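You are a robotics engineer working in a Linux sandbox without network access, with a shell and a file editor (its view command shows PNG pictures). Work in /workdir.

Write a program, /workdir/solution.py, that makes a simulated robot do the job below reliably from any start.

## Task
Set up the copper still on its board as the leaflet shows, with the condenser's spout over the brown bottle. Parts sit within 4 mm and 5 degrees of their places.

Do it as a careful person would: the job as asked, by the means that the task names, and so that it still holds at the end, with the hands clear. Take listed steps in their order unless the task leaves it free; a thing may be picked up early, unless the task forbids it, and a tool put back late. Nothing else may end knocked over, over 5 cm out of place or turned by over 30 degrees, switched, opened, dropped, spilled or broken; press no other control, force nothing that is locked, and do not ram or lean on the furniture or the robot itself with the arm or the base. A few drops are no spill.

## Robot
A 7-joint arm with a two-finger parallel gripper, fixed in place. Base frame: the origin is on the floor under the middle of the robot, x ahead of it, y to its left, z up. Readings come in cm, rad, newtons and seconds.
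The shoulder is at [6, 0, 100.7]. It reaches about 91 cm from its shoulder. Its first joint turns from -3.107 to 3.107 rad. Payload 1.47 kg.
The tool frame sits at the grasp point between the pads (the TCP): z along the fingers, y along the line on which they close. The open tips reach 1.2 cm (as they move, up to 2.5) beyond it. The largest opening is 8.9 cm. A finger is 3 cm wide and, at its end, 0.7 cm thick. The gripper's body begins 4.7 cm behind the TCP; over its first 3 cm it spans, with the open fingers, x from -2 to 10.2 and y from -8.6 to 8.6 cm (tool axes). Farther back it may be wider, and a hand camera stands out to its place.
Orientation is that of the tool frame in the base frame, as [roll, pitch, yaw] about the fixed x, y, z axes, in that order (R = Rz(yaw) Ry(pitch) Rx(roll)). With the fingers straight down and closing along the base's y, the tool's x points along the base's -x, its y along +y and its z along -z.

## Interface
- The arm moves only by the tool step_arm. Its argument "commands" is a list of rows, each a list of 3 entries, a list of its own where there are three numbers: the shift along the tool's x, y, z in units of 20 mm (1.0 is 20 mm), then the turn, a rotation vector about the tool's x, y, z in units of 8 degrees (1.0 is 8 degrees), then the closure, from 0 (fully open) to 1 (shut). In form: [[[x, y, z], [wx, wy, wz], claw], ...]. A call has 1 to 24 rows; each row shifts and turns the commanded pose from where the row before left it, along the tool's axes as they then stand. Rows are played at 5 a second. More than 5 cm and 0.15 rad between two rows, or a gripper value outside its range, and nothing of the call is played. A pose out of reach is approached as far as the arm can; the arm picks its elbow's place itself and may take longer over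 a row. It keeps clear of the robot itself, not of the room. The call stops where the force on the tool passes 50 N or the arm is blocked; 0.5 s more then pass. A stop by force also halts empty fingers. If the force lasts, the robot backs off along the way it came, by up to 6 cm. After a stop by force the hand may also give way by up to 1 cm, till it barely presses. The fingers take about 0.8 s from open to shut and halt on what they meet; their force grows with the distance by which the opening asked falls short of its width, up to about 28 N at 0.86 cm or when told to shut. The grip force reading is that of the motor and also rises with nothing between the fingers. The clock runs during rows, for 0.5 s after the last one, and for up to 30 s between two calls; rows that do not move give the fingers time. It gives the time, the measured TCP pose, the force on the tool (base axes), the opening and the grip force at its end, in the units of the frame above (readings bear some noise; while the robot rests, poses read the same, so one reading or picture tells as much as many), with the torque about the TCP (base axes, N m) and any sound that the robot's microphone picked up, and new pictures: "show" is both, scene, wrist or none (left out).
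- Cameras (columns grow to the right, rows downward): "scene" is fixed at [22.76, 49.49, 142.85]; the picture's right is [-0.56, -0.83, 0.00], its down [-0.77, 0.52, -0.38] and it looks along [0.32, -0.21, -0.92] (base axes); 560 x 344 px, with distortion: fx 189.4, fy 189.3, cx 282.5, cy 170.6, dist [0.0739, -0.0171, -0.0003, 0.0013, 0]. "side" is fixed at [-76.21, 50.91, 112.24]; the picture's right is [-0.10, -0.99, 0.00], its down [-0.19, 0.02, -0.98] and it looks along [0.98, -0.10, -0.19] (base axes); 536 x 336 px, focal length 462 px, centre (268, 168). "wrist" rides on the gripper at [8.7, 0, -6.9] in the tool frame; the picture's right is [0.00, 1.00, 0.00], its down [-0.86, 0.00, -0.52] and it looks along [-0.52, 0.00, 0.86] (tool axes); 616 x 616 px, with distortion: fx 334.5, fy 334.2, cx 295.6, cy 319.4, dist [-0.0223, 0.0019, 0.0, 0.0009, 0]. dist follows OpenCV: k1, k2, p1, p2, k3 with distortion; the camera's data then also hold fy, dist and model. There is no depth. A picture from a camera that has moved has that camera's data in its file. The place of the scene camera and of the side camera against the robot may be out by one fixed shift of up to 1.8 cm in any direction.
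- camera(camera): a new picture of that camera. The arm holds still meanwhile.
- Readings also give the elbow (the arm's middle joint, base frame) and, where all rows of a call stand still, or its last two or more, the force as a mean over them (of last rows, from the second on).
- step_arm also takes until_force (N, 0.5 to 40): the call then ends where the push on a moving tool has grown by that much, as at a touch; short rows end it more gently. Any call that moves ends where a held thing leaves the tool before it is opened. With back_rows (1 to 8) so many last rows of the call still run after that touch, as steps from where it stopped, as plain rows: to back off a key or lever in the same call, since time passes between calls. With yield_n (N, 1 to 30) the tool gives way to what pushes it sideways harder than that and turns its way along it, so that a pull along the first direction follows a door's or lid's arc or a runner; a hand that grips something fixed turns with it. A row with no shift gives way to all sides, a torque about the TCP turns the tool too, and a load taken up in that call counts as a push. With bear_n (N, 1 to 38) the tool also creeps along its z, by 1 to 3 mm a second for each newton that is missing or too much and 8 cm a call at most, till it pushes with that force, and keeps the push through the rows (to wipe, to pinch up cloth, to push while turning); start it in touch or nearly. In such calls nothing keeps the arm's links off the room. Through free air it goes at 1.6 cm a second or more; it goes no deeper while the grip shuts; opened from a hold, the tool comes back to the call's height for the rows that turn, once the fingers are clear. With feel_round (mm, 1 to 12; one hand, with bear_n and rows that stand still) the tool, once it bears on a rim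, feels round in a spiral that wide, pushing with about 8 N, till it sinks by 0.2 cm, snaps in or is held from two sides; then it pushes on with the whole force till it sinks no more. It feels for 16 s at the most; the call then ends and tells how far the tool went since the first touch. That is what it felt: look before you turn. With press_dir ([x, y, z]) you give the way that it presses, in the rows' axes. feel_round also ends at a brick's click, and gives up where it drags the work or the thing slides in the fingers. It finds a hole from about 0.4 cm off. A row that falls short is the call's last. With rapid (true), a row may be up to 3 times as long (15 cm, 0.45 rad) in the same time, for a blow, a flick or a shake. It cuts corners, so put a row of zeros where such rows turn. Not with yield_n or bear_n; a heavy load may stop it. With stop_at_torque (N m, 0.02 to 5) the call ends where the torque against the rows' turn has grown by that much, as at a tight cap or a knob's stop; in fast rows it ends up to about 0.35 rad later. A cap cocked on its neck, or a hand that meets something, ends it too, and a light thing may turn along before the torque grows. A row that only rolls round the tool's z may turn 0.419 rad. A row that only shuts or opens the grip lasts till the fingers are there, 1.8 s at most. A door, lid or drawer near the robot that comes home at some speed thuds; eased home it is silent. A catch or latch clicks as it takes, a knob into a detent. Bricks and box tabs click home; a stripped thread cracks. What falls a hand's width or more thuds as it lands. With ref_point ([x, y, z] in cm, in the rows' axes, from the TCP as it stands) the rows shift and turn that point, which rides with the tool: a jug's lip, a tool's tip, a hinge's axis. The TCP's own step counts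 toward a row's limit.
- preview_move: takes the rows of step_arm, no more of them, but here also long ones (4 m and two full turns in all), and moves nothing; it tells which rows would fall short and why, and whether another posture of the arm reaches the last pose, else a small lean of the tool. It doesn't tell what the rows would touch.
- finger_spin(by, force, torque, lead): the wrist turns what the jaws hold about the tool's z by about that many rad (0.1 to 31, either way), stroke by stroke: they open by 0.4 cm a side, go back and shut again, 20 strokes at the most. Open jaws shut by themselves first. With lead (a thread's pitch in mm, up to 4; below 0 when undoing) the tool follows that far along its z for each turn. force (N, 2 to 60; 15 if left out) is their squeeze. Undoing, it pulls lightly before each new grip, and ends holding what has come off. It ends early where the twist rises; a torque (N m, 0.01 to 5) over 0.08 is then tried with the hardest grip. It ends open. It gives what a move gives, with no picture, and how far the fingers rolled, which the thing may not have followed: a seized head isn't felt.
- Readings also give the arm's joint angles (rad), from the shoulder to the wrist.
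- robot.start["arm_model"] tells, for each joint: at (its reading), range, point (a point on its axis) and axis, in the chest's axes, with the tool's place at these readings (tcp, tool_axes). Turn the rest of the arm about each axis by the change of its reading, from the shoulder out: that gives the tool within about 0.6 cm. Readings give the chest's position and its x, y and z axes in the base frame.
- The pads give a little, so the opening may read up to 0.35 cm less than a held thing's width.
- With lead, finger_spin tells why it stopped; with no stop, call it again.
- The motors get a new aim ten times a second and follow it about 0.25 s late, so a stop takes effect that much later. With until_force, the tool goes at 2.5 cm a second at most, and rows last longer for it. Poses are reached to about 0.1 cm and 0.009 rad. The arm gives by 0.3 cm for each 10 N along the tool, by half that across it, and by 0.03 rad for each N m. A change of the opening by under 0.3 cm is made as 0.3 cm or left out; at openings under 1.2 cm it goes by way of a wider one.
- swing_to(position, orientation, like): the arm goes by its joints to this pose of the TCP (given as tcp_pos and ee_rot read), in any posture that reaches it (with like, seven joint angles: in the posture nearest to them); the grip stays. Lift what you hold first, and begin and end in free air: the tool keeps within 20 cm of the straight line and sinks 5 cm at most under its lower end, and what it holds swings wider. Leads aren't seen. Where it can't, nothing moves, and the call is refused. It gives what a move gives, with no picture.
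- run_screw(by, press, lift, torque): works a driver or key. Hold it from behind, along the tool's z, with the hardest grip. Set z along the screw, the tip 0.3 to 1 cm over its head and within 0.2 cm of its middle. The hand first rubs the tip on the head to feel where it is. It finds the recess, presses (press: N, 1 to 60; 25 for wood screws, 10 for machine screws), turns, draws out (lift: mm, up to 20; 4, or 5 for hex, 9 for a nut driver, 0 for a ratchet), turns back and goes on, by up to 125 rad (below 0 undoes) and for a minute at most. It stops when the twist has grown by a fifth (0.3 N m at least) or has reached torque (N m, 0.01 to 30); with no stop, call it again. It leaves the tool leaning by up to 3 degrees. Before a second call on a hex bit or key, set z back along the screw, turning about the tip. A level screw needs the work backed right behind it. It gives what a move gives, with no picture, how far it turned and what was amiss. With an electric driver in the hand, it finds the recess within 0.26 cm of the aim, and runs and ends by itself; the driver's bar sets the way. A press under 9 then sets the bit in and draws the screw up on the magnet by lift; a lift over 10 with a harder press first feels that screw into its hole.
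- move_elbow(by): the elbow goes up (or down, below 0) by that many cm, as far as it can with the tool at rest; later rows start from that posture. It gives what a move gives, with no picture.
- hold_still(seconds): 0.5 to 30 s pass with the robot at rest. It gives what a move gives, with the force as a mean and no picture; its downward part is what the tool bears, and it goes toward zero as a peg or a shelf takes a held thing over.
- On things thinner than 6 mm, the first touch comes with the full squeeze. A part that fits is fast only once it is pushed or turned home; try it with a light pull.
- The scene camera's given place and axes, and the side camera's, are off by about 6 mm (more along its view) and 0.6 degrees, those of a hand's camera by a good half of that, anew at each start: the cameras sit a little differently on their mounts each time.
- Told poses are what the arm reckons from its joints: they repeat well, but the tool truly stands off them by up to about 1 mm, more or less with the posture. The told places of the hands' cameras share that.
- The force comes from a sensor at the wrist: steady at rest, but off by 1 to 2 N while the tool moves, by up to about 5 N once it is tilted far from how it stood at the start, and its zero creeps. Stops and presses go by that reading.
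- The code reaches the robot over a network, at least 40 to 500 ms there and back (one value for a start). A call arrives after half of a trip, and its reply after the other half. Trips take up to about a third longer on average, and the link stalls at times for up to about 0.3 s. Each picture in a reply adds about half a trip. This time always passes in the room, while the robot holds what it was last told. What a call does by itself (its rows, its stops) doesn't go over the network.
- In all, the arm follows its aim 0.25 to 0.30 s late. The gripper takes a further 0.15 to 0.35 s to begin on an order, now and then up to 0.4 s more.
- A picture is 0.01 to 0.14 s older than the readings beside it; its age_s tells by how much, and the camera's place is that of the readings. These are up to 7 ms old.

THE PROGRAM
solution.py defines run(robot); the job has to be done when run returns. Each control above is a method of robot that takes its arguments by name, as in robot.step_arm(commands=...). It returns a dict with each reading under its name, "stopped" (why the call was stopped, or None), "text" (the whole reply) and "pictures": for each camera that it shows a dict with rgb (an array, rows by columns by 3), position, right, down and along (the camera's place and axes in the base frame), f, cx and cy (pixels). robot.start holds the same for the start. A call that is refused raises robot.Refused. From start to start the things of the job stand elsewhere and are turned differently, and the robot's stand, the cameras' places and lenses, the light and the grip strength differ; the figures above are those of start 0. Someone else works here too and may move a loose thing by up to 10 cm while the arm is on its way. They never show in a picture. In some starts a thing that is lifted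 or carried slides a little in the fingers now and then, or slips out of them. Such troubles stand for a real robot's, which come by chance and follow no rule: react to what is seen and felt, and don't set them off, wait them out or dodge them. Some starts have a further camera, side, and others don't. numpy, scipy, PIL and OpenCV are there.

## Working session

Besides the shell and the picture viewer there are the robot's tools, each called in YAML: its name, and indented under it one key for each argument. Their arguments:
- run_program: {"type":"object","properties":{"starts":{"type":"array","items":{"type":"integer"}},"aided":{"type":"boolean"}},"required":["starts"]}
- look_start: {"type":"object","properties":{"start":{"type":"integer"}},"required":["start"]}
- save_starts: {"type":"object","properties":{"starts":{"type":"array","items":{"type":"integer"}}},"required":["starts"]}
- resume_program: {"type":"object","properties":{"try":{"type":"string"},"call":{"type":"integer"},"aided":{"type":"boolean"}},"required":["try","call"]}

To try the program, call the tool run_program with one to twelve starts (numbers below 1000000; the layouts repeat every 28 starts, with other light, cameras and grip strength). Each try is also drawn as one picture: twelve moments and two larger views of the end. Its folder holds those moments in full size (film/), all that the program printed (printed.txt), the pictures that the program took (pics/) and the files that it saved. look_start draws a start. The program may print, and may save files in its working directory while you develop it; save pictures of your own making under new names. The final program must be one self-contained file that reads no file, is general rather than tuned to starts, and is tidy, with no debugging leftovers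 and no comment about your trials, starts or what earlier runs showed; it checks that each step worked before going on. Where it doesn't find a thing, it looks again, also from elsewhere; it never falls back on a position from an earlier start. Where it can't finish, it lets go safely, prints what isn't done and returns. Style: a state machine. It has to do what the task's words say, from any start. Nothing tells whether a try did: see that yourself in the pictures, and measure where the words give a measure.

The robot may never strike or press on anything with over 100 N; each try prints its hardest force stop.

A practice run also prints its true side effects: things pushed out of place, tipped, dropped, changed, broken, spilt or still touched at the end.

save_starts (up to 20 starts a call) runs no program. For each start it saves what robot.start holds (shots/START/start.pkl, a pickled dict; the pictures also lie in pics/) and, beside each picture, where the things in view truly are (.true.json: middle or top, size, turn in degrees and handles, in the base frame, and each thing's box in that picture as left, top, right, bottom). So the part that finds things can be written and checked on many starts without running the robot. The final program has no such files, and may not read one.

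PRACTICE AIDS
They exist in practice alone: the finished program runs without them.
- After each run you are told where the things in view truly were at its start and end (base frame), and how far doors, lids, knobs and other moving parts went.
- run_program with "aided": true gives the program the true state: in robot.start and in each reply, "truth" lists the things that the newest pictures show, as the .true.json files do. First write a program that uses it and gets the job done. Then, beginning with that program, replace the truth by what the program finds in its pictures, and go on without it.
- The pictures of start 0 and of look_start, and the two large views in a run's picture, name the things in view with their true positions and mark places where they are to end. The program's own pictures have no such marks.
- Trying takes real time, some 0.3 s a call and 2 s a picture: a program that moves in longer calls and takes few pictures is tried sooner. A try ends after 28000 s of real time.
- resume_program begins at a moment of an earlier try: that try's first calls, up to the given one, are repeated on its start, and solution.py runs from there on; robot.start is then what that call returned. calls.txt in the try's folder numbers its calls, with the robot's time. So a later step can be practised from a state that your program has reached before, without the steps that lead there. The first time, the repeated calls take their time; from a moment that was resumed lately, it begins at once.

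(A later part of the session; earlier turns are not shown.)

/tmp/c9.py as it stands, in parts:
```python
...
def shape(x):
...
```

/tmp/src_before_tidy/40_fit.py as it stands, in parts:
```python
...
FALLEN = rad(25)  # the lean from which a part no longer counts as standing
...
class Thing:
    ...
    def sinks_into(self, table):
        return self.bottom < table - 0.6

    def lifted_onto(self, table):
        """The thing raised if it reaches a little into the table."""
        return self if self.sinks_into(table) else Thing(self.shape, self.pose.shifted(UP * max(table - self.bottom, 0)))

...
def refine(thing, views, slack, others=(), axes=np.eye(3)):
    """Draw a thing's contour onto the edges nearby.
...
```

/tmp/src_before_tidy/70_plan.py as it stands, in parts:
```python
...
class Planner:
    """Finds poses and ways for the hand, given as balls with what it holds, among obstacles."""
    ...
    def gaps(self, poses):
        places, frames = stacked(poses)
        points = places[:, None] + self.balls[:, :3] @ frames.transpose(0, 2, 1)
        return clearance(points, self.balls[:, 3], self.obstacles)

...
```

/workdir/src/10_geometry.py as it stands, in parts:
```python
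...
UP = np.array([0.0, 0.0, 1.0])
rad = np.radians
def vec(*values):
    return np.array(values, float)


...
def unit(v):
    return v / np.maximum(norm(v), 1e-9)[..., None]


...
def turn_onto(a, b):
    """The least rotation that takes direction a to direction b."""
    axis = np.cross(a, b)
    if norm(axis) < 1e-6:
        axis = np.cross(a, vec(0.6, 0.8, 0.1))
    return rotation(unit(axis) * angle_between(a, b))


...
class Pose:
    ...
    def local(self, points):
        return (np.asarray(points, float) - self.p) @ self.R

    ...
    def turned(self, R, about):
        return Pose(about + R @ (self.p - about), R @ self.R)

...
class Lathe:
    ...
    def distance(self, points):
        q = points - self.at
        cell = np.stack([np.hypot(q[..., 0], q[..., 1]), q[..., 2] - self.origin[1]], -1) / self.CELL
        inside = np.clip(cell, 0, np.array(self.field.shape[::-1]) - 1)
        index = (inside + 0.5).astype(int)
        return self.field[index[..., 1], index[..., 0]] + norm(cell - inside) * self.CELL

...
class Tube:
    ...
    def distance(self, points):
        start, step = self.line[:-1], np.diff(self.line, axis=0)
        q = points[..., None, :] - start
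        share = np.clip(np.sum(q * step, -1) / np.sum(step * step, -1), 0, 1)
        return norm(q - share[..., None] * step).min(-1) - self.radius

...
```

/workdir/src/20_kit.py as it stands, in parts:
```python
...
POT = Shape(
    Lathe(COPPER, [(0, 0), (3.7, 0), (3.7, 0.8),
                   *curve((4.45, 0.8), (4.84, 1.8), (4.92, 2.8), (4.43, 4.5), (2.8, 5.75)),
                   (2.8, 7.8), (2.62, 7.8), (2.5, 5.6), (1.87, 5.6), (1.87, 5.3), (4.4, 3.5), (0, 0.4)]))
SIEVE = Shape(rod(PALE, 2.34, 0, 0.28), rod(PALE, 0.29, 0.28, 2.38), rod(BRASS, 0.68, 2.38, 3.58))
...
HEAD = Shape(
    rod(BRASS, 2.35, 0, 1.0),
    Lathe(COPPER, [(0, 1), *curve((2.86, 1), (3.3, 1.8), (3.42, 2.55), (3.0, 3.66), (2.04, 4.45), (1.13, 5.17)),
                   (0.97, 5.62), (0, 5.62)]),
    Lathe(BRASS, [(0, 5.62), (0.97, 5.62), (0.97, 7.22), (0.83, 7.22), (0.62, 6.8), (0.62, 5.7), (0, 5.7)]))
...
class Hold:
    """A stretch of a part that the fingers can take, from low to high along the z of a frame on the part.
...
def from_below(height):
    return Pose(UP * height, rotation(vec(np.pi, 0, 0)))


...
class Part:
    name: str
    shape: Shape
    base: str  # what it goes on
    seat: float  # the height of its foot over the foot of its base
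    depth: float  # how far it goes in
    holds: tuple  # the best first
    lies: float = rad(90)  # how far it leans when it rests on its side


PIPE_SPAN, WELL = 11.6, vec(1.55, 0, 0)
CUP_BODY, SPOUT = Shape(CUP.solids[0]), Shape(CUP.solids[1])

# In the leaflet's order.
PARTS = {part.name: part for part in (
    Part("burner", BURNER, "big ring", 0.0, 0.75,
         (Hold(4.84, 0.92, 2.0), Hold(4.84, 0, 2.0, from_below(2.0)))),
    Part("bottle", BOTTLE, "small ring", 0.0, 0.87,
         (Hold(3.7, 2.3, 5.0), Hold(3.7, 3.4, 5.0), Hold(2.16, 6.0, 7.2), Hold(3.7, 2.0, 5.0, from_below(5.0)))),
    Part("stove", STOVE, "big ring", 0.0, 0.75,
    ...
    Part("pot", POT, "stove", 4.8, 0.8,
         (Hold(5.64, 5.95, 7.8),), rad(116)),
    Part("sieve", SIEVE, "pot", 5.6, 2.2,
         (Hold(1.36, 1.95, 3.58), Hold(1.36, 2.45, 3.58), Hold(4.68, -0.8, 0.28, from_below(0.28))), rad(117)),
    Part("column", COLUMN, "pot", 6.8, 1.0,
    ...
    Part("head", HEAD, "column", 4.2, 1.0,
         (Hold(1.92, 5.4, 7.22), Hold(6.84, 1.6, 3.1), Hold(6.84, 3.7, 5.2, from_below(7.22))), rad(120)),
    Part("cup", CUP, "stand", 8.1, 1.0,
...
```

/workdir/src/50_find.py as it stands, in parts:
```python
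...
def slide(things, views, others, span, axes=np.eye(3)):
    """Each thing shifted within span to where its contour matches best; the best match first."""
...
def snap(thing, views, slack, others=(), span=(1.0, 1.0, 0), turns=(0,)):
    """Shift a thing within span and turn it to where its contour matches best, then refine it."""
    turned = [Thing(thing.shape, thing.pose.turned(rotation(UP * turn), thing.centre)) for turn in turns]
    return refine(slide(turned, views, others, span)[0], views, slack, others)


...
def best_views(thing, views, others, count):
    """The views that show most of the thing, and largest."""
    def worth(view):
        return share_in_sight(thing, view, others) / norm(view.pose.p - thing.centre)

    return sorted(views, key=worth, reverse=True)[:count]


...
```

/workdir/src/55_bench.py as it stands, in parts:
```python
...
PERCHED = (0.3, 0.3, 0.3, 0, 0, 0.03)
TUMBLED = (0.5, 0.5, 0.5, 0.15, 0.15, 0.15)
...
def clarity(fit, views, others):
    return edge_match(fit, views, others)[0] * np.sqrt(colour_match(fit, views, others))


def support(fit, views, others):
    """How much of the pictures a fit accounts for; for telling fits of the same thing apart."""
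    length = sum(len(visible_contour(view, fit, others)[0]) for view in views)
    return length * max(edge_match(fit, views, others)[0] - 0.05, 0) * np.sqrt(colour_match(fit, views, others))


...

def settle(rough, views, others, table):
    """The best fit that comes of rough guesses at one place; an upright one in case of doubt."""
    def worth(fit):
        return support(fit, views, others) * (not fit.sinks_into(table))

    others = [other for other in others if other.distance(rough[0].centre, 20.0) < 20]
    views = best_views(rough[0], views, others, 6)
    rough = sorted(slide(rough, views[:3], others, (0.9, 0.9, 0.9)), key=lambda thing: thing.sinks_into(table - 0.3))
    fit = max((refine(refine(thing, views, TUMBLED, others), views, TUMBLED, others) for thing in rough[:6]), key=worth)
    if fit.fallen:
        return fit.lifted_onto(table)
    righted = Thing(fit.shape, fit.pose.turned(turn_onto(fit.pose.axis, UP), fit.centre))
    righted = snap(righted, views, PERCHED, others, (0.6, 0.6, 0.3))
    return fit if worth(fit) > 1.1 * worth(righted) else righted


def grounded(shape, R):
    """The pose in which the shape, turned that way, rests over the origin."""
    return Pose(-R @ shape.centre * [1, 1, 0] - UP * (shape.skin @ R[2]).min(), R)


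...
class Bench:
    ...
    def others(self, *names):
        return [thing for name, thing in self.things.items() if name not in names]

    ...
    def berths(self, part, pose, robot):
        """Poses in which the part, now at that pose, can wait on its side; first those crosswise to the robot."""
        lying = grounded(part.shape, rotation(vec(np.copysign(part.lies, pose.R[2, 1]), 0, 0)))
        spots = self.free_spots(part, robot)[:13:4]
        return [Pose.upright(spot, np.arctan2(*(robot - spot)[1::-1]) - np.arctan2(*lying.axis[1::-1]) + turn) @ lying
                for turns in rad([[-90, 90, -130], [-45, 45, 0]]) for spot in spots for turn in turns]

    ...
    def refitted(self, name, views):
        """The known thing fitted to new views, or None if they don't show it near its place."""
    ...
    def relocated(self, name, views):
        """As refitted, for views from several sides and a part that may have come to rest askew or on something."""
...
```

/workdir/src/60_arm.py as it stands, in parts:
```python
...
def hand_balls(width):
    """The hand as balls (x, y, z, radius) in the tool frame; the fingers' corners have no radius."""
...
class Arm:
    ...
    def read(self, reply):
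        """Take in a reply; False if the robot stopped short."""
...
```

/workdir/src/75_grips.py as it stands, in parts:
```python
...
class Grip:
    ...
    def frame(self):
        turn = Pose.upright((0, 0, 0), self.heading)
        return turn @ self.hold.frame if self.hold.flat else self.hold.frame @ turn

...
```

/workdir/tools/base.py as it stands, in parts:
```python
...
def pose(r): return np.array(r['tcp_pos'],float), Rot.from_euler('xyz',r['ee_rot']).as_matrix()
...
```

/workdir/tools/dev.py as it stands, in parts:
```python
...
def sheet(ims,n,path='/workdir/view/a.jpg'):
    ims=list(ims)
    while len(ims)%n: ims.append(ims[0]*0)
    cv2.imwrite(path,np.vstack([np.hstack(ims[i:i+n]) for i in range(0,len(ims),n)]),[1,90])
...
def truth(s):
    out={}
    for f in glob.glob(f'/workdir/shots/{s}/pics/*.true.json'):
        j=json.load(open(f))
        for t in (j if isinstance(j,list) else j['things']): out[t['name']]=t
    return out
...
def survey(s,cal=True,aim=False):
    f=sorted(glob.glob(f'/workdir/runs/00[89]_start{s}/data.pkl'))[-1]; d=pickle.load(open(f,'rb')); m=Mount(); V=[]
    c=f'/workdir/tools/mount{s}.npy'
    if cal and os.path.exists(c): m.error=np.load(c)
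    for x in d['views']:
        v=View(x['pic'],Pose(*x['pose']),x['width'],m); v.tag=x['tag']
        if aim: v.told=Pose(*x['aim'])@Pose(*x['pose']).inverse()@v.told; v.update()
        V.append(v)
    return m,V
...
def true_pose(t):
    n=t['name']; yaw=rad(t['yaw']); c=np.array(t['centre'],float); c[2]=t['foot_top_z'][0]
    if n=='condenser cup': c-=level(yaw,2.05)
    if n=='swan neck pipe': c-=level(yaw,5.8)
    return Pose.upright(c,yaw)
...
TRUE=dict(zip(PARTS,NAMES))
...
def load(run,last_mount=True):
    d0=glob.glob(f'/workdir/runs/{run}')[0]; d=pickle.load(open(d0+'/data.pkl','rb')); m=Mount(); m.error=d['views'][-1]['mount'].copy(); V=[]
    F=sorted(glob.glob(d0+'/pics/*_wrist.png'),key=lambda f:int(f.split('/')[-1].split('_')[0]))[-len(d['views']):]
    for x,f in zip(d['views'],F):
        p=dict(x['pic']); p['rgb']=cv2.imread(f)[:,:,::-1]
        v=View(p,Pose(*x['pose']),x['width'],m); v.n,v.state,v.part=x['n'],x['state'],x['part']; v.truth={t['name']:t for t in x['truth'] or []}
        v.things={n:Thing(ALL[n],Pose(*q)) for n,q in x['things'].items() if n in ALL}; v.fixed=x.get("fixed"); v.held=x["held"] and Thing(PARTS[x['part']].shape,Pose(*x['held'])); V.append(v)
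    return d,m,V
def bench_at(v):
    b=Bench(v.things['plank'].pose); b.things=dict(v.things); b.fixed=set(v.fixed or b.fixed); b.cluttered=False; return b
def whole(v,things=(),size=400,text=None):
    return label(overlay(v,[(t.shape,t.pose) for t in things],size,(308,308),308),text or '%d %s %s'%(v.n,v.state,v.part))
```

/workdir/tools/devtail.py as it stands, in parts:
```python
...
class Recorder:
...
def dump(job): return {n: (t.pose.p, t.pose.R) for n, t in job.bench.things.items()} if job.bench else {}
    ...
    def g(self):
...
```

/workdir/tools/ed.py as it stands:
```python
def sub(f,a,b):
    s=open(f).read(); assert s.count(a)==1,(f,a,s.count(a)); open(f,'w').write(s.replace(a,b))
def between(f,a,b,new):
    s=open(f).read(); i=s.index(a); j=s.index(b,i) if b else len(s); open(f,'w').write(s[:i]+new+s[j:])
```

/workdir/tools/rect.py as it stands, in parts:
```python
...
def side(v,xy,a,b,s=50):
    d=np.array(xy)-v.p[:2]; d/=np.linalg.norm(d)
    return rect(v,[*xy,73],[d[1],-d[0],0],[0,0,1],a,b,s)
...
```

View /workdir/view/a.jpg

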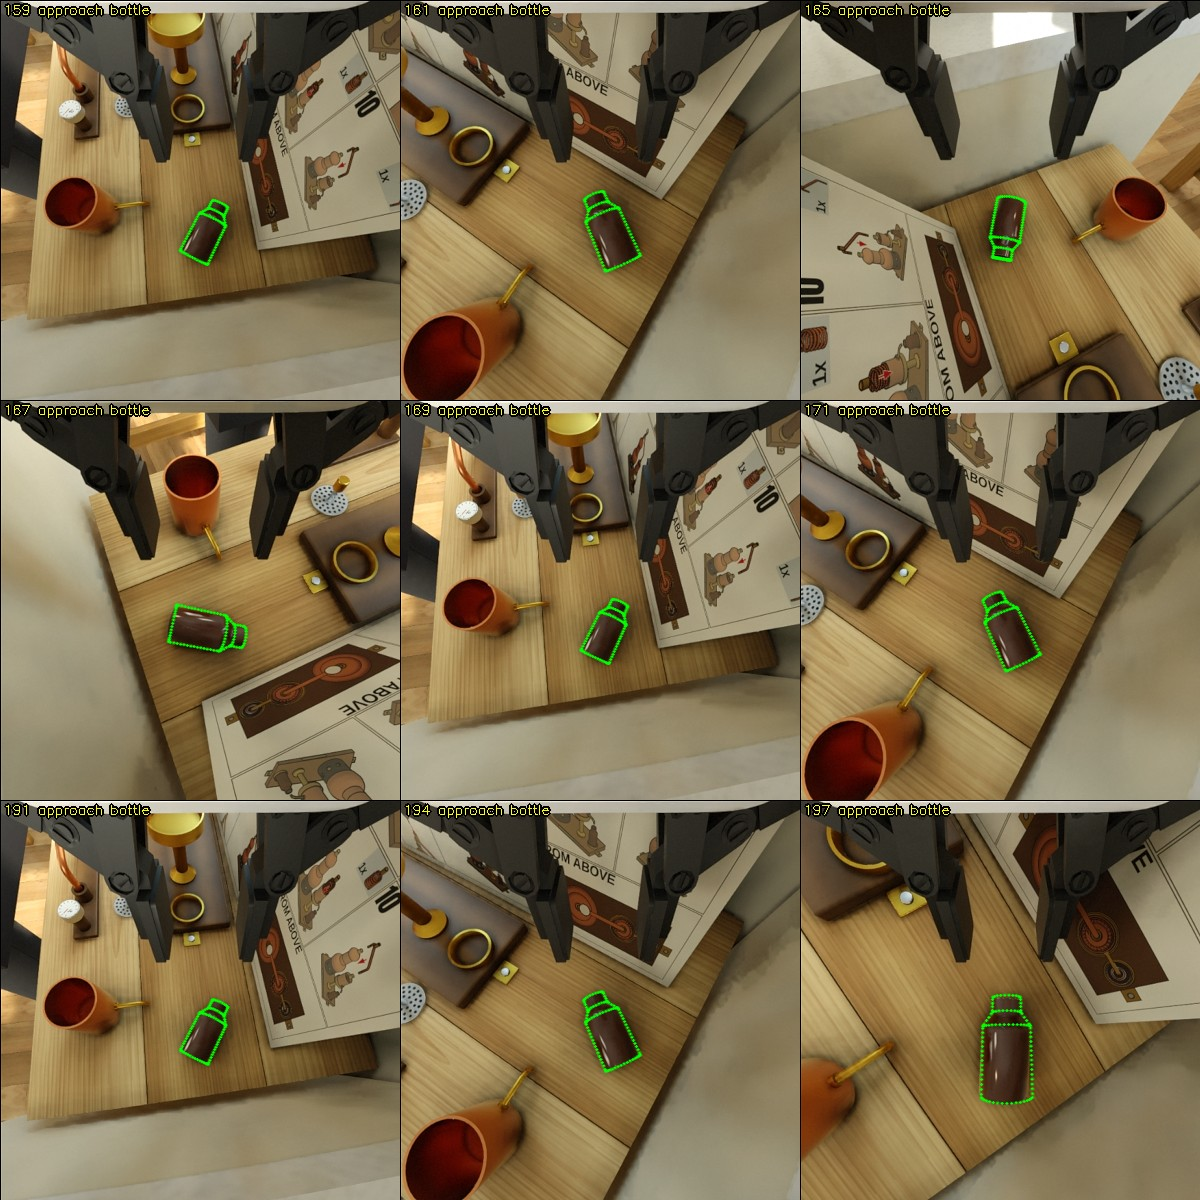

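```bash
cd /workdir; cat > /tmp/e2.py <<'E'
exec(open('/workdir/tools/dev.py').read())
d,m,V=load('035_start1037')
v=[v for v in V if v.n==171][0]; b=bench_at(v)
c=[c for c in d['calls'] if c['n']==173][0]
for P in (Pose(*c['pose']),Pose(*c['aim'])):
    pl=Planner(None,hand_balls(3.7),b.others())
    print({n:round(float(g[0]),2) for n,g in zip(b.things,pl.gaps([P])) if g[0]<3})
ims=[]
for run,name in (('035_start1030','cup'),('035_start1036','column')):
    d,m,V=load(run); t=Thing(PARTS[name].shape,Pose(*d['things'][name])); fr=V[-1].things['plank'].pose
    print(name,fr.local(t.centre),fr.R.T@t.pose.axis,t.bottom-fr.p[2], fr.local(vec(6,0,100.7)))
    for v in V[-3:]: ims.append(whole(v,[t],420))
sheet(ims,3)
E
python /tmp/e2.py; cat src/60_arm.py
```

```text
{'leaflet': -1.38}
{'leaflet': -1.83}
cup [-4.93  2.86  6.54] [-0.73  0.68  0.02] 1.6481632050443835 [-52.26   5.36  27.83]
column [17.97 13.97  3.  ] [ 0.45 -0.89  0.01] 0.18998121125925138 [-64.08   1.09  27.78]


# ---------------------------------------------------------------------------
# The arm
# ---------------------------------------------------------------------------

FINGERS_DOWN = np.diag([1.0, -1.0, -1.0])


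def hand_pose(point, heading, tilt=0.0, roll=0.0):
    """The camera's side of the hand faces heading, and the fingers lean that way by tilt."""
    return Pose(point, rotation(UP * heading) @ rotation(vec(0, -tilt, 0)) @ rotation(vec(roll, 0, 0)) @ FINGERS_DOWN)


def hand_angles(pose):
    """Heading, tilt and roll of a hand pose."""
    R = pose.R
    return vec(np.arctan2(R[1, 0], R[0, 0]), np.arcsin(np.clip(R[2, 0], -1, 1)), np.arctan2(-R[2, 1], -R[2, 2]))


def hand_balls(width):
    """The hand as balls (x, y, z, radius) in the tool frame; the fingers' corners have no radius."""
    half, tip = width / 2, finger_reach(width)
    balls = [(9.35, 0, -8.0, 2.1), (6.8, 0, -9.6, 1.6), (-3.8, 0, -9.8, 2.0), (-3.8, 0, -12.6, 2.0)]
    balls += [(x, y, z, 1.15) for x in (-1.2, 1.2) for y in (-3.7, -1.25, 1.25, 3.7) for z in (-5.7, -7.4)]
    balls += [(*level(angle, 3.4)[:2], -9.7, 1.8) for angle in rad(np.arange(0, 360, 36))]
    balls += [(0, 0, z, 5.2) for z in (-13, -16, -19, -22, -25)]
    base, knuckle, body = vec(half + 0.6, tip - 4.4), vec(4.1 + 0.8 * half, -4 - 0.5 * half), vec(3.2, -8.5)
    links = [base, (2 * base + knuckle) / 3, (base + 2 * knuckle) / 3, knuckle, (knuckle + body) / 2]
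    for side in (-1, 1):
        balls += [(x, side * (half + y), tip - z, 0) for x in (-1.5, -0.5, 0.5, 1.5)
                  for y, z in ((0, 0), (0.7, 0), (0, 1.1), (1.3, 1.1), (0, 2.3), (1.4, 2.3), (0, 3.5), (1.55, 3.5))]
        balls += [(x, side * y, z, 1.2) for x in (-0.8, 0.8) for y, z in links]
    return np.array(balls)


class Kinematics:
    """The arm's joints, with the elbow kept straight above the line to the wrist."""

    MOVING = [0, 1, 3, 4, 5, 6]
    LINK_RADIUS = 6.0

    def __init__(self, start):
        model = start["arm_model"]
        chest = Pose(start["chest position"], np.array(start["chest axes"]).T)
        self.at, self.range = np.array(model["at"]), np.array(model["range"])
        self.points = chest(model["point"])
        self.axes = unit(np.array(model["axis"]) @ chest.R.T)
        self.tool = chest @ Pose(model["tcp"], np.array(model["tool_axes"]).T)
        self.shoulder = self.points[1]
        self.stretch = norm(self.points[3] - self.shoulder) + norm(self.points[5] - self.points[3])

    def azimuth(self, point):
        return np.arctan2(point[..., 1] - self.shoulder[1], point[..., 0] - self.shoulder[0])

    def around(self, azimuth, radius, height):
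        return self.shoulder * [1, 1, 0] + level(azimuth, radius) + UP * height

    def forward(self, joints):
        """For rows of joint angles: the TCP, the tool's axes, and each joint's point and axis."""
        R, p = np.tile(np.eye(3), (len(joints), 1, 1)), np.zeros((len(joints), 3))
        points, axes = [], []
        for point, axis, angle in zip(self.points, self.axes, (joints - self.at).T):
            points.append(R @ point + p)
            axes.append(R @ axis)
            K = np.cross(np.eye(3), axis)
            R = R @ (np.eye(3) + np.sin(angle)[:, None, None] * K + (1 - np.cos(angle))[:, None, None] * (K @ K))
            p = points[-1] - R @ point
        return R @ self.tool.p + p, R @ self.tool.R, np.stack(points, 1), np.stack(axes, 1)

    def solve(self, places, frames):
        """Joint angles for tool poses, how much reach (cm) each has to spare, and points along the forearm."""
        joints = np.tile(vec(0, 0.3, 0, 1.8, 0, 1.3, 0), (len(places), 1))
        joints[:, 0] = self.azimuth(places - 25 * frames[:, :, 2])
        joints[:, 6] = wrap(joints[:, 0] - np.arctan2(frames[:, 0, 1], -frames[:, 1, 1]))
        for _ in range(14):
            p, R, points, axes = self.forward(joints)
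            miss = np.c_[places - p, 20 * Rotation.from_matrix(frames @ R.transpose(0, 2, 1)).as_rotvec()]
            if norm(miss).max() < 0.02:
                break
            J = np.concatenate([np.cross(axes, p[:, None] - points), 20 * axes], 2)[:, self.MOVING]
            step = np.linalg.solve(J @ J.transpose(0, 2, 1) + np.eye(6), J @ miss[..., None])[..., 0]
            joints[:, self.MOVING] += step * np.minimum(1, 0.5 / np.abs(step).max(1, initial=1e-9))[:, None]
        joints[:, 6] = wrap(joints[:, 6])
        spare = np.minimum.reduce([
            self.stretch - norm(points[:, 5] - self.shoulder) - 0.7,
            20 * (np.minimum(joints - self.range[:, 0], self.range[:, 1] - joints).min(1) - 0.2),
            20 * (joints[:, 5] - 0.15),
            20 * (1.4 - np.abs(joints[:, 4]))])
        forearm = points[:, 5, None] - np.arange(0, 31, 5)[:, None] * axes[:, 4, None]
        return joints, np.where(norm(miss) < 0.1, spare, -1.0), forearm

    def posture(self, pose):
        return self.solve(pose.p[None], pose.R[None])[0][0]

    def turning(self, a, b):
        """The change of the hand's angles from a to b, the way round that the last joint allows."""
        start, end, bearing = hand_angles(a), hand_angles(b), self.azimuth(np.array([a.p, b.p]))
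        change = wrap(end - start)
        if abs(change[0]) > 0.3:
            change[0] = wrap(end[0] - bearing[1]) + wrap(bearing[1] - bearing[0]) - wrap(start[0] - bearing[0])
        return change

    def between(self, a, b, spacing=2.0, turn=0.12, eased=False):
        """Poses on the straight way from a to b."""
        start, change = hand_angles(a), self.turning(a, b)
        count = int(np.ceil(max(norm(b.p - a.p) / spacing, norm(change) / turn, 1e-6)))
        pace = np.ones(count)
        if eased:
            pace = np.minimum(np.minimum(np.arange(count + 2) + 1, np.arange(count + 2, 0, -1)), 3.0)
        return [hand_pose(a.p + s * (b.p - a.p), *(start + s * change)) for s in np.cumsum(pace) / pace.sum()]


class Arm:
    """Sends moves to the robot and keeps its last readings."""

    def __init__(self, robot):
        self.robot, self.kin, self.mount = robot, Kinematics(robot.start), Mount()
        self.opening = OPEN
        self.aim = None  # the commanded pose, from which the next row counts
        self.read(robot.start)

    def read(self, reply):
        """Take in a reply; False if the robot stopped short."""
        self.pose = Pose(reply["tcp_pos"], Rotation.from_euler("xyz", reply["ee_rot"]).as_matrix())
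        self.width, self.joints = reply["grip_width"], vec(*reply["joint angles"])
        self.force = norm(vec(*reply["wrist_force"]))
        stopped = reply["stopped"] or "out of reach" in reply["text"]
        if stopped or not self.aim or not self.pose.near(self.aim, 1.5, 0.1):
            self.aim = self.pose
            return False
        return True

    def follow(self, poses, **options):
        """Go through the poses; False if the robot stopped short."""
        claw = float(np.clip(1 - self.opening / OPEN, 0, 1))
        for first in range(0, len(poses), 24):
            rows = []
            for pose in poses[first:first + 24]:
                step = self.aim.inverse() @ pose
                rows.append([(step.p / 2).tolist(), (Rotation.from_matrix(step.R).as_rotvec() / rad(8)).tolist(), claw])
                self.aim = pose
            if not self.read(self.robot.step_arm(commands=rows, **options)):
                return False
        return True

    def travel(self, goal, spacing=3.5):
        """Go straight to a pose in free air; False if the hand stopped short or met something."""
        poses = [self.aim] + self.kin.between(self.aim, goal, spacing, 0.13, eased=True)
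        if not self.follow(poses[1:]):
            return False
        if self.force > 8:
            self.follow(poses[-2:-7:-1])
            return False
        self.aim = self.pose  # rows count from one another, so errors would add up
        return self.pose.near(goal, 0.4, 0.03) or self.follow(self.kin.between(self.aim, goal, 0.4, 0.02))

    def creep(self, goal, spacing, force):
        """Go straight and slowly; False if the hand met something."""
        poses = self.kin.between(self.aim, goal, spacing, 0.02) + [goal]
        for end in range(len(poses) % 24 or 24, len(poses) + 1, 24):
            if not self.follow(poses[max(end - 24, 0):end], until_force=force):
                return False
            if norm(self.pose.p - self.aim.p) > 0.25 + spacing:  # a touch too light to end the call
                self.follow([self.pose])
                return False
        return True

    def swing(self, pose):
        """Go to a pose in free air by the joints, ending with the elbow up."""
        try:
            reply = self.robot.swing_to(position=pose.p.tolist(), like=self.kin.posture(pose).tolist(),
                                        orientation=Rotation.from_matrix(pose.R).as_euler("xyz").tolist())
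        except self.robot.Refused:
            return False
        self.aim = pose
        return self.read(reply)

    def grip(self, opening):
        self.opening = float(np.clip(opening, 0, OPEN))
        return self.follow([self.aim])

    def look(self):
        picture = self.robot.camera(camera="wrist")["pictures"]["wrist"]
        return View(picture, self.pose, self.width, self.mount)
```

View /workdir/view/a.jpg

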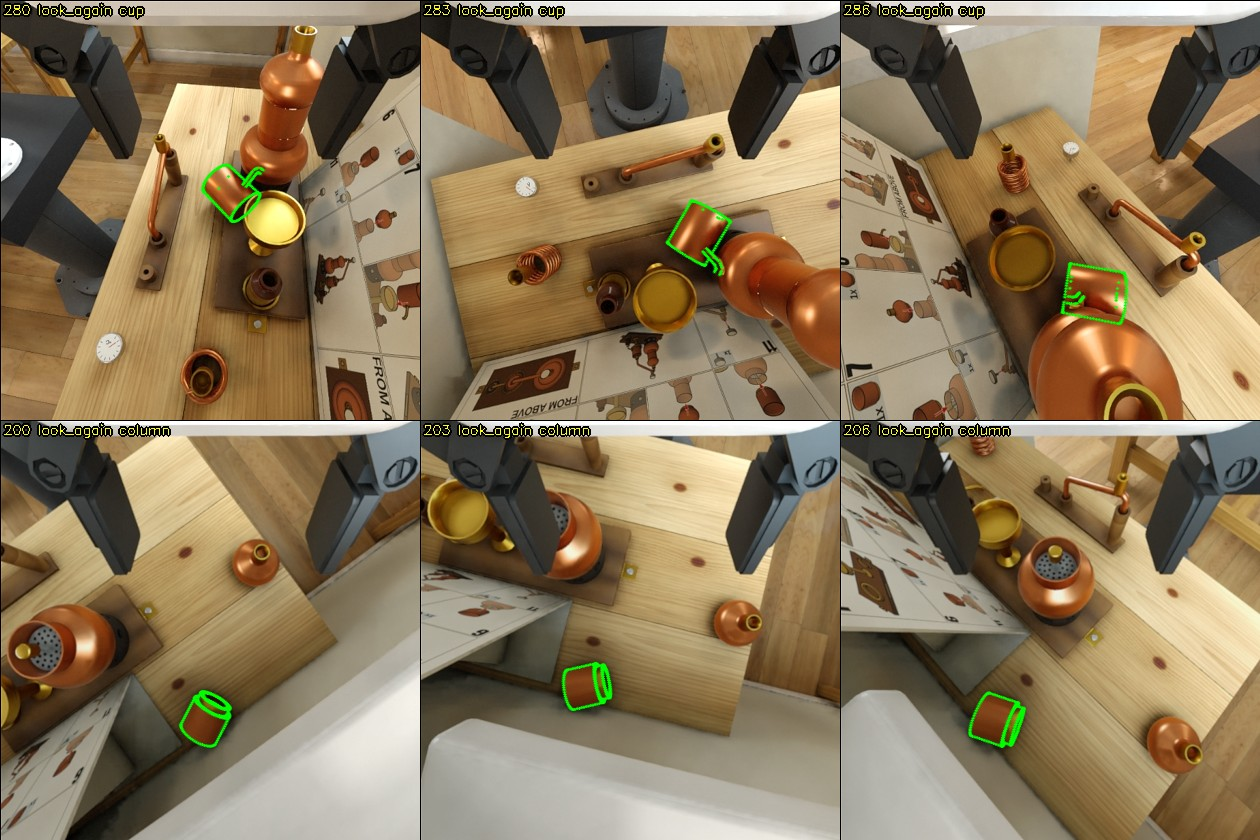

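```bash
cd /workdir; cat > /tmp/e3.py <<'E'
exec(open('/workdir/tools/dev.py').read())
d,m,V=load('035_start1037')
by={v.n:v for v in V}
def show(tag,t,b,views): print('  %-10s lean %5.1f'%(tag,np.degrees(t.pose.lean)),b.frame.local(t.centre),'bottom %.2f'%(t.bottom-b.table),'support %.1f'%support(t,views,b.others('bottle')),'clar %.3f'%clarity(t,views,b.others('bottle')))
ap=[v for v in V if v.state=='approach' and v.part=='bottle' and v.n>110]
print([v.n for v in ap])
for a,c in zip(ap,ap[1:]):
    if c.n-a.n>4: continue
    b=bench_at(a); views=[a,c]; print(a.n,c.n)
    show('before',b.things['bottle'],b,views); 
    r=b.refitted('bottle',views); r and show('refit',r,b,views)
    r=b.relocated('bottle',views); r and show('reloc',r,b,views)
E
python /tmp/e3.py; cat tools/t_fallen.py; cat tools/ed.py
```

```text
[129, 133, 136, 139, 143, 159, 161, 165, 167, 169, 171, 191, 194, 197, 200, 202, 205, 221, 223, 226, 229, 231, 234, 250, 252, 255]
129 133
  before     lean 104.4 [ -4.07 -22.45   2.06] bottom 0.00 support 16.6 clar 0.108
  refit      lean 102.6 [ -3.94 -22.41   2.03] bottom 0.00 support 21.5 clar 0.122
  reloc      lean  91.3 [ -4.09 -22.44   1.82] bottom 0.00 support 43.8 clar 0.222
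133 136
  before     lean 104.4 [ -4.07 -22.45   2.06] bottom 0.00 support 16.5 clar 0.107
  refit      lean 103.0 [ -3.94 -22.41   2.04] bottom 0.00 support 21.4 clar 0.122
  reloc      lean  91.8 [ -4.09 -22.45   1.83] bottom 0.00 support 42.1 clar 0.214
136 139
  before     lean  91.3 [ -4.09 -22.44   1.82] bottom 0.00 support 42.5 clar 0.217
  refit      lean  92.1 [ -4.12 -22.45   1.85] bottom 0.00 support 43.1 clar 0.221
  reloc      lean  92.1 [ -4.12 -22.45   1.85] bottom 0.00 support 43.1 clar 0.221
139 143
  before     lean  91.3 [ -4.09 -22.44   1.82] bottom 0.00 support 43.0 clar 0.217
  refit      lean  89.2 [ -4.12 -22.42   1.86] bottom 0.00 support 43.9 clar 0.220
  reloc      lean  89.2 [ -4.12 -22.42   1.86] bottom 0.00 support 43.9 clar 0.220
159 161
  before     lean  88.5 [  0.46 -28.51   1.92] bottom 0.00 support 31.3 clar 0.190
  refit      lean  88.3 [  0.45 -28.48   1.94] bottom 0.00 support 32.5 clar 0.196
  reloc      lean 101.2 [  0.47 -28.41   1.99] bottom 0.00 support 35.9 clar 0.183
161 165
  before     lean  88.5 [  0.46 -28.51   1.92] bottom 0.00 support 40.6 clar 0.207
  refit      lean  88.9 [  0.47 -28.5    1.9 ] bottom 0.00 support 40.0 clar 0.205
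  reloc      lean  88.9 [  0.47 -28.5    1.9 ] bottom 0.00 support 40.0 clar 0.205
165 167
  before     lean 101.2 [  0.47 -28.41   1.99] bottom 0.00 support 22.8 clar 0.133
  refit      lean  92.6 [  0.43 -28.54   1.86] bottom 0.00 support 40.2 clar 0.205
  reloc      lean  89.2 [  0.49 -28.51   1.86] bottom 0.00 support 45.1 clar 0.225
167 169
  before     lean 101.2 [  0.47 -28.41   1.99] bottom 0.00 support 31.5 clar 0.175
  refit      lean  97.3 [  0.46 -28.47   1.92] bottom 0.00 support 29.2 clar 0.165
  reloc      lean  88.6 [  0.46 -28.5    1.89] bottom 0.00 support 34.6 clar 0.204
169 171
  before     lean  89.2 [  0.49 -28.51   1.86] bottom 0.00 support 27.2 clar 0.168
  refit      lean  88.7 [  0.44 -28.5    1.9 ] bottom 0.00 support 30.1 clar 0.182
  reloc      lean 100.9 [  0.47 -28.43   2.01] bottom 0.00 support 36.3 clar 0.184
191 194
  before     lean  88.5 [  0.46 -28.5    1.93] bottom 0.00 support 28.8 clar 0.177
  refit      lean  88.5 [  0.44 -28.5    1.93] bottom 0.00 support 30.2 clar 0.184
  reloc      lean 101.5 [  0.46 -28.42   2.02] bottom 0.00 support 38.0 clar 0.191
194 197
  before     lean  88.5 [  0.46 -28.5    1.93] bottom 0.00 support 26.0 clar 0.148
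  refit      lean  88.1 [  0.43 -28.52   1.95] bottom 0.00 support 29.4 clar 0.163
  reloc      lean  88.1 [  0.43 -28.52   1.95] bottom 0.00 support 29.4 clar 0.163
197 200
  before     lean 101.5 [  0.46 -28.42   2.02] bottom 0.00 support 19.9 clar 0.119
  refit      lean  91.3 [  0.43 -28.61   1.84] bottom 0.00 support 29.9 clar 0.158
  reloc      lean  91.3 [  0.43 -28.61   1.84] bottom 0.00 support 29.9 clar 0.158
200 202
  before     lean  97.7 [  0.45 -28.49   1.96] bottom 0.00 support 29.3 clar 0.159
  refit      lean  90.4 [  0.49 -28.51   1.81] bottom 0.00 support 40.5 clar 0.205
  reloc      lean  90.4 [  0.49 -28.51   1.81] bottom 0.00 support 40.5 clar 0.205
202 205
  before     lean  97.7 [  0.45 -28.49   1.96] bottom 0.00 support 22.8 clar 0.130
  refit      lean  91.4 [  0.46 -28.52   1.85] bottom 0.02 support 40.7 clar 0.205
  reloc      lean  91.4 [  0.46 -28.52   1.85] bottom 0.02 support 40.7 clar 0.205
221 223
  before     lean  88.7 [  0.43 -28.49   1.91] bottom 0.00 support 28.0 clar 0.172
  refit      lean  89.1 [  0.39 -28.48   1.89] bottom 0.00 support 30.2 clar 0.183
  reloc      lean 101.6 [  0.42 -28.39   2.02] bottom 0.00 support 34.8 clar 0.176
223 226
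  before     lean  88.7 [  0.43 -28.49   1.91] bottom 0.00 support 29.3 clar 0.163
  refit      lean  89.0 [  0.4  -28.48   1.9 ] bottom 0.00 support 35.5 clar 0.189
  reloc      lean  89.0 [  0.4  -28.48   1.9 ] bottom 0.00 support 35.5 clar 0.189
226 229
  before     lean 101.6 [  0.42 -28.39   2.02] bottom 0.00 support 19.8 clar 0.120
  refit      lean  90.7 [  0.39 -28.54   1.82] bottom 0.00 support 42.7 clar 0.196
  reloc      lean  90.7 [  0.39 -28.54   1.82] bottom 0.00 support 42.7 clar 0.196
229 231
  before     lean  98.1 [  0.41 -28.45   1.97] bottom 0.00 support 29.7 clar 0.163
  refit      lean  90.4 [  0.42 -28.47   1.82] bottom 0.00 support 41.4 clar 0.211
  reloc      lean  90.4 [  0.42 -28.47   1.82] bottom 0.00 support 41.4 clar 0.211
231 234
  before     lean  98.1 [  0.41 -28.45   1.97] bottom 0.00 support 21.3 clar 0.125
  refit      lean  93.5 [  0.39 -28.51   1.88] bottom 0.02 support 38.4 clar 0.196
  reloc      lean  93.5 [  0.39 -28.51   1.88] bottom 0.02 support 38.4 clar 0.196
250 252
  before     lean  88.5 [  0.51 -28.53   1.93] bottom 0.00 support 27.6 clar 0.170
  refit      lean  88.6 [  0.48 -28.5    1.92] bottom 0.00 support 31.2 clar 0.188
  reloc      lean 101.3 [  0.5  -28.42   2.02] bottom -0.00 support 36.1 clar 0.182
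252 255
  before     lean  88.5 [  0.51 -28.53   1.93] bottom 0.00 support 26.6 clar 0.151
  refit      lean  89.5 [  0.48 -28.51   1.87] bottom 0.00 support 32.3 clar 0.176
  reloc      lean  89.5 [  0.48 -28.51   1.87] bottom 0.00 support 32.3 clar 0.176
"""python tools/t_fallen.py PARTS N : how often a chain of handlings exists for a randomly fallen part"""
exec(open('/workdir/tools/dev.py').read())
from multiprocessing import Pool
from scipy.optimize import minimize
COM={'thermometer':vec(0,0,3.0),'bottle':vec(0,0,3.0),'coil':vec(0,0,3.3)}
def rest(name,rng):
    sh=PARTS[name].shape; P=np.vstack([sh.skin]+[s.rim[0]+s.at for s in sh.solids if isinstance(s,Lathe)]); c=COM.get(name,sh.skin.mean(0)); Q=P-c
    for _ in range(30):
        u=unit(rng.normal(size=3))
        for k in range(600):
            h=Q@u; w=np.exp((h-h.max())/0.02); g=w@Q/w.sum(); g-=u*(g@u); u=unit(u-g*0.006)
        R=rotation(UP*rng.uniform(0,7))@turn_onto(u,-UP); pose=Pose(R=R)
        if pose.lean>FALLEN or _==29: return pose.shifted(-pose(c)*[1,1,0]-UP*pose(P)[:,2].min())
def resettle(name,pose):
    sh=PARTS[name].shape; P=np.vstack([sh.skin]+[s.rim[0]+s.at for s in sh.solids if isinstance(s,Lathe)]); c=COM.get(name,sh.skin.mean(0)); Q=P-c; u=u0=-pose.R[2]
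    for k in range(600):
        h=Q@u; w=np.exp((h-h.max())/0.02); g=w@Q/w.sum(); g-=u*(g@u); u=unit(u-g*0.006)
    R=pose.R@turn_onto(u,u0); return grounded(sh,R).shifted(pose(sh.centre)*[1,1,0]+UP*pose(P)[:,2].min())
def scene(s,name):
    T=true_things(s); b=Bench(T['board'].pose); t=truth(s); b.cluttered=False
    b.set_leaflet(b.frame@Pose((7,-11.5,-0.1),rotation(vec(0,LEAFLET_LEAN,0))))
    for n in PARTS: b.things[n]=T[TRUE[n]]
    b.things['rack']=T['rack']; b2=b.at_turn_of(name); b2.fixed=set(FITTINGS)|set(list(PARTS)[:list(PARTS).index(name)])
    job=Job.__new__(Job); job.kin=Kinematics(pickle.load(open(f'/workdir/shots/{s}/start.pkl','rb'))); job.bench=b2; job.tries=Counter(); job.misses=[]; job.vetted={}; job.problem=None
    return job
def case(name,k):
    rng=np.random.default_rng(k*31+len(name)); s=k%28; job=scene(s,name); b=job.bench; part=PARTS[name]; a=b.things[name].centre; z=b.place(part).p
    while True:
        p=a+(z-a)*rng.uniform(0,0.6)+rng.normal(size=3)*4; p[2]=b.frame.p[2]; pose=rest(name,rng).shifted(p); skin=pose(part.shape.skin); L=b.frame.local(skin)
        if (L[:,:2].min(0)>[-23,-36]).all() and (L[:,:2].max(0)<[21,37]).all() and min(o.distance(skin,1).min() for o in b.others(name))>0.1: break
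    b.things[name]=Thing(part.shape,pose); b.shaken.add(name); return job
def chain(a):
    name,k=a; job=case(name,k); COST=[0]; b=job.bench; first=b.things[name]; steps=[]; t=time.time(); job.rescue=lambda:None
    for i in range(5):
        nxt=job.choose()
        if nxt!=job.approach: break
        steps.append('%s%s h%d t%.0f%.0s'%('' if job.part.name==name else job.part.name+' ','place' if not job.parking else 'lay' if job.goal.lean>FALLEN else 'stand',job.part.holds.index(job.grip.hold),np.degrees(job.grip.pinch.tilt),COST[0]))
        b.things[job.part.name]=Thing(job.part.shape,resettle(job.part.name,job.goal) if job.goal.lean>FALLEN else job.goal); steps[-1]+=' >%.0f'%np.degrees(b.things[job.part.name].pose.lean); job.tries['laid',job.part.name]=int(job.goal.lean>FALLEN)
        if not job.parking: break
    ok=bool(steps) and steps[-1].startswith('place')
    return name,k,ok,'%s %d %s at %s lean %.0f way %.0f %s %.0fs'%(name,k,'ok ' if ok else 'BAD',b.frame.local(first.centre)[:2].round(),np.degrees(first.pose.lean),np.degrees(np.arctan2(*(first.pose.axis@b.frame.R)[1::-1])),steps,time.time()-t)
if __name__=='__main__':
    names=sys.argv[1].split(','); N=int(sys.argv[2]); verbose=len(sys.argv)>3
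    R=[]
    with Pool(2) as P:
        for r in P.imap(chain,[(n,k) for n in names for k in range(N)],1):
            R.append(r)
            if verbose or not r[2]: print(r[3],flush=True)
    print({n:sum(r[2] for r in R if r[0]==n) for n in names},'of',N)
def sub(f,a,b):
    s=open(f).read(); assert s.count(a)==1,(f,a,s.count(a)); open(f,'w').write(s.replace(a,b))
def between(f,a,b,new):
    s=open(f).read(); i=s.index(a); j=s.index(b,i) if b else len(s); open(f,'w').write(s[:i]+new+s[j:])
```

```bash
cd /workdir; cat > /tmp/p1.py <<'E'
exec(open('/workdir/tools/ed.py').read())
f='/workdir/src/55_bench.py'
between(f,'def settle(','def grounded(','''def at_rest(fit, lean, views, others):
    """The fit tipped to that lean, and fitted anew."""
    axis = unit(fit.pose.axis * [1, 1, 0]) * np.sin(lean) + UP * np.cos(lean)
    tipped = Thing(fit.shape, fit.pose.turned(turn_onto(fit.pose.axis, axis), fit.centre))
    return snap(tipped, views, PERCHED, others, (0.6, 0.6, 0.3))


def settle(rough, views, others, table):
    """The best fit that comes of rough guesses at one place; in case of doubt, one that stands or lies squarely."""
    def worth(fit):
        return support(fit, views, others) * (not fit.sinks_into(table))

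    others = [other for other in others if other.distance(rough[0].centre, 20.0) < 20]
    views = best_views(rough[0], views, others, 6)
    rough = sorted(slide(rough, views[:3], others, (0.9, 0.9, 0.9)), key=lambda thing: thing.sinks_into(table - 0.3))
    fit = max((refine(refine(thing, views, TUMBLED, others), views, TUMBLED, others) for thing in rough[:6]), key=worth)
    if not fit.fallen:
        standing = at_rest(fit, 0.0, views, others)
        return fit if worth(fit) > 1.1 * worth(standing) else standing
    for lean in (LYING.get(fit.shape, rad(90)), np.pi):
        if abs(lean - fit.pose.lean) < FALLEN:
            lying = at_rest(fit, lean, views, others)
            if clarity(fit, views, others) < 1.1 * clarity(lying, views, others):
                return lying.lifted_onto(table)
    return fit.lifted_onto(table)


''')
sub(f,'vec(np.copysign(part.lies, pose.R[2, 1]), 0, 0)','vec(np.copysign(lying_lean(part.shape), pose.R[2, 1]), 0, 0)')
sub(f,'(LYING.get(fit.shape, rad(90)), np.pi)','(lying_lean(fit.shape), np.pi)')
f='/workdir/src/20_kit.py'
sub(f,'''    holds: tuple  # the best first
    lies: float = rad(90)  # how far it leans when it rests on its side
''','''    holds: tuple  # the best first


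def lying_lean(shape):
    """How far a part leans when it rests on its side."""
    return rad({POT: 116, SIEVE: 117, HEAD: 120}.get(shape, 90))
''')
sub(f,'(Hold(5.64, 5.95, 7.8),), rad(116)),','(Hold(5.64, 5.95, 7.8),)),')
sub(f,'from_below(0.28))), rad(117)),','from_below(0.28)))),')
sub(f,'from_below(7.22))), rad(120)),','from_below(7.22)))),')
E
cp -r src /tmp/src_v2; python /tmp/p1.py; grep -n "lies\b" src/*.py; grep -n "def unit" -A4 src/10_geometry.py; grep -n "def turn_onto" -A8 src/10_geometry.py; grep -n "^class Shape" -B2 -A12 src/10_geometry.py; python /tmp/e3.py | grep reloc | awk '{printf "%s ", $3}'
```

```text
src/50_find.py:8:    """How well the thing's contour lies on edges, for each shift of the thing."""
src/50_find.py:79:        self.frame, self.cell = frame, cell  # the frame lies in a lower corner of the box
src/55_bench.py:70:    """The best fit that comes of rough guesses at one place; in case of doubt, one that stands or lies squarely."""
39:def unit(v):
40-    return v / np.maximum(norm(v), 1e-9)[..., None]
41-
42-
43-def wrap(angle):
55:def turn_onto(a, b):
56-    """The least rotation that takes direction a to direction b."""
57-    axis = np.cross(a, b)
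58-    if norm(axis) < 1e-6:
59-        axis = np.cross(a, vec(0.6, 0.8, 0.1))
60-    return rotation(unit(axis) * angle_between(a, b))
61-
62-
63-def level(heading, length=1.0):
243-
244-
245:class Shape:
246-    """A rigid thing made of solids."""
247-
248-    def __init__(self, *solids):
249-        self.solids = solids
250-        corners = np.vstack([solid.box for solid in solids])
251-        self.bounds = Block(None, corners.min(0), corners.max(0))
252-        self.centre = self.bounds.box.mean(0)
253-        self.height = self.bounds.box[1, 2]
254-        self.keyed = not all(isinstance(solid, Lathe) and not solid.at[:2].any() for solid in solids)  # not round
255-        skins = [solid.surface() for solid in solids]
256-        points, normals = (np.vstack(column) for column in zip(*skins))
257-        materials = np.repeat([solid.material for solid in solids], [len(skin[0]) for skin in skins])
90.0 90.0 92.1 89.2 88.3 88.9 90.0 90.0 88.7 88.5 90.0 91.3 90.4 91.4 89.1 89.0 90.7 90.4 90.0 88.6 89.5 
```

```bash
cd /workdir; cat > tools/t_lying.py <<'E'
"""python tools/t_lying.py SRC : relocated() on recorded approaches to fallen parts"""
import sys
exec(open('/workdir/tools/dev.py').read().replace('/workdir/src',sys.argv[1]))
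out={}
for run in sorted(glob.glob('/workdir/runs/03[0-9]_start*')):
    if not os.path.exists(run+'/data.pkl'): continue
    try: d,m,V=load(os.path.basename(run))
    except Exception as e: continue
    seen=Counter()
    for i,(a,c) in enumerate(zip(V,V[1:])):
        if a.state==c.state=='approach' and V[i-1].state!='approach' and a.part in a.things and a.things[a.part].fallen and TRUE[a.part] in c.truth:
            seen[a.part]+=1
            if seen[a.part]>2: continue
            b=bench_at(a); r=b.relocated(a.part,[a,c]); t=c.truth[TRUE[a.part]]
            if r:
                P=r.pose(r.shape.skin); 
                out[os.path.basename(run),a.n]='%s lean %5.1f true %s dz %.2f top %.2f'%(a.part,np.degrees(r.pose.lean),t.get('tilt'),P[:,2].min()-t['foot_top_z'][0],P[:,2].max()-t['foot_top_z'][1])
pickle.dump(out,open(sys.argv[2],'wb'))
E
python tools/t_lying.py /tmp/src_v2 /tmp/a.pkl & python tools/t_lying.py /workdir/src /tmp/b.pkl; wait; python -c "
import pickle
a,b=[pickle.load(open(f,'rb')) for f in ('/tmp/a.pkl','/tmp/b.pkl')]
for k in a: print(k,a[k],' || ',b.get(k,'') if b.get(k)!=a[k] else 'same')"
```

```text
('031_start1014', 220) cup lean  89.5 true 90 dz 2.46 top -0.90  ||  same
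('034_start1025', 163) column lean 179.7 true 180 dz -0.12 top -0.10  ||  same
('034_start1025', 187) column lean  90.7 true 90 dz 0.33 top -0.53  ||  same
('034_start1027', 163) column lean  90.9 true 90 dz 0.51 top -0.63  ||  column lean  90.3 true 90 dz 0.51 top -0.66
('034_start1027', 274) cup lean  88.2 true 90 dz 2.41 top -0.82  ||  same
('034_start1027', 294) cup lean  88.5 true 90 dz 2.41 top -0.86  ||  same
('034_start1028', 29) thermometer lean  38.5 true 37 dz 1.01 top -0.92  ||  same
('035_start1031', 262) cup lean  88.8 true 90 dz 2.44 top -0.86  ||  same
('035_start1031', 283) cup lean  89.8 true 90 dz 2.42 top -0.98  ||  same
('035_start1032', 139) bottle lean  88.9 true 90 dz 0.77 top -0.70  ||  same
('035_start1032', 161) bottle lean  88.3 true 90 dz 0.77 top -0.65  ||  same
('035_start1032', 344) column lean 177.7 true 180 dz -0.03 top 0.16  ||  column lean 180.0 true 180 dz -0.03 top -0.03
('035_start1032', 361) column lean 178.6 true 180 dz -0.03 top 0.08  ||  same
('035_start1032', 562) thermometer lean  92.6 true 92 dz 0.32 top -0.38  ||  same
('035_start1032', 590) thermometer lean  90.7 true 92 dz 0.38 top -0.42  ||  same
('035_start1033', 447) pipe lean  84.4 true 86 dz 0.58 top 0.11  ||  same
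('035_start1035', 313) pipe lean  85.3 true 86 dz 0.67 top 0.11  ||  same
('035_start1035', 335) pipe lean  89.1 true 90 dz 0.27 top 0.05  ||  same
('035_start1037', 129) bottle lean  91.3 true 90 dz 0.71 top -0.87  ||  bottle lean  90.0 true 90 dz 0.71 top -0.95
('035_start1037', 159) bottle lean 101.2 true 90 dz 0.61 top -0.06  ||  bottle lean  88.3 true 90 dz 0.61 top -0.71
```

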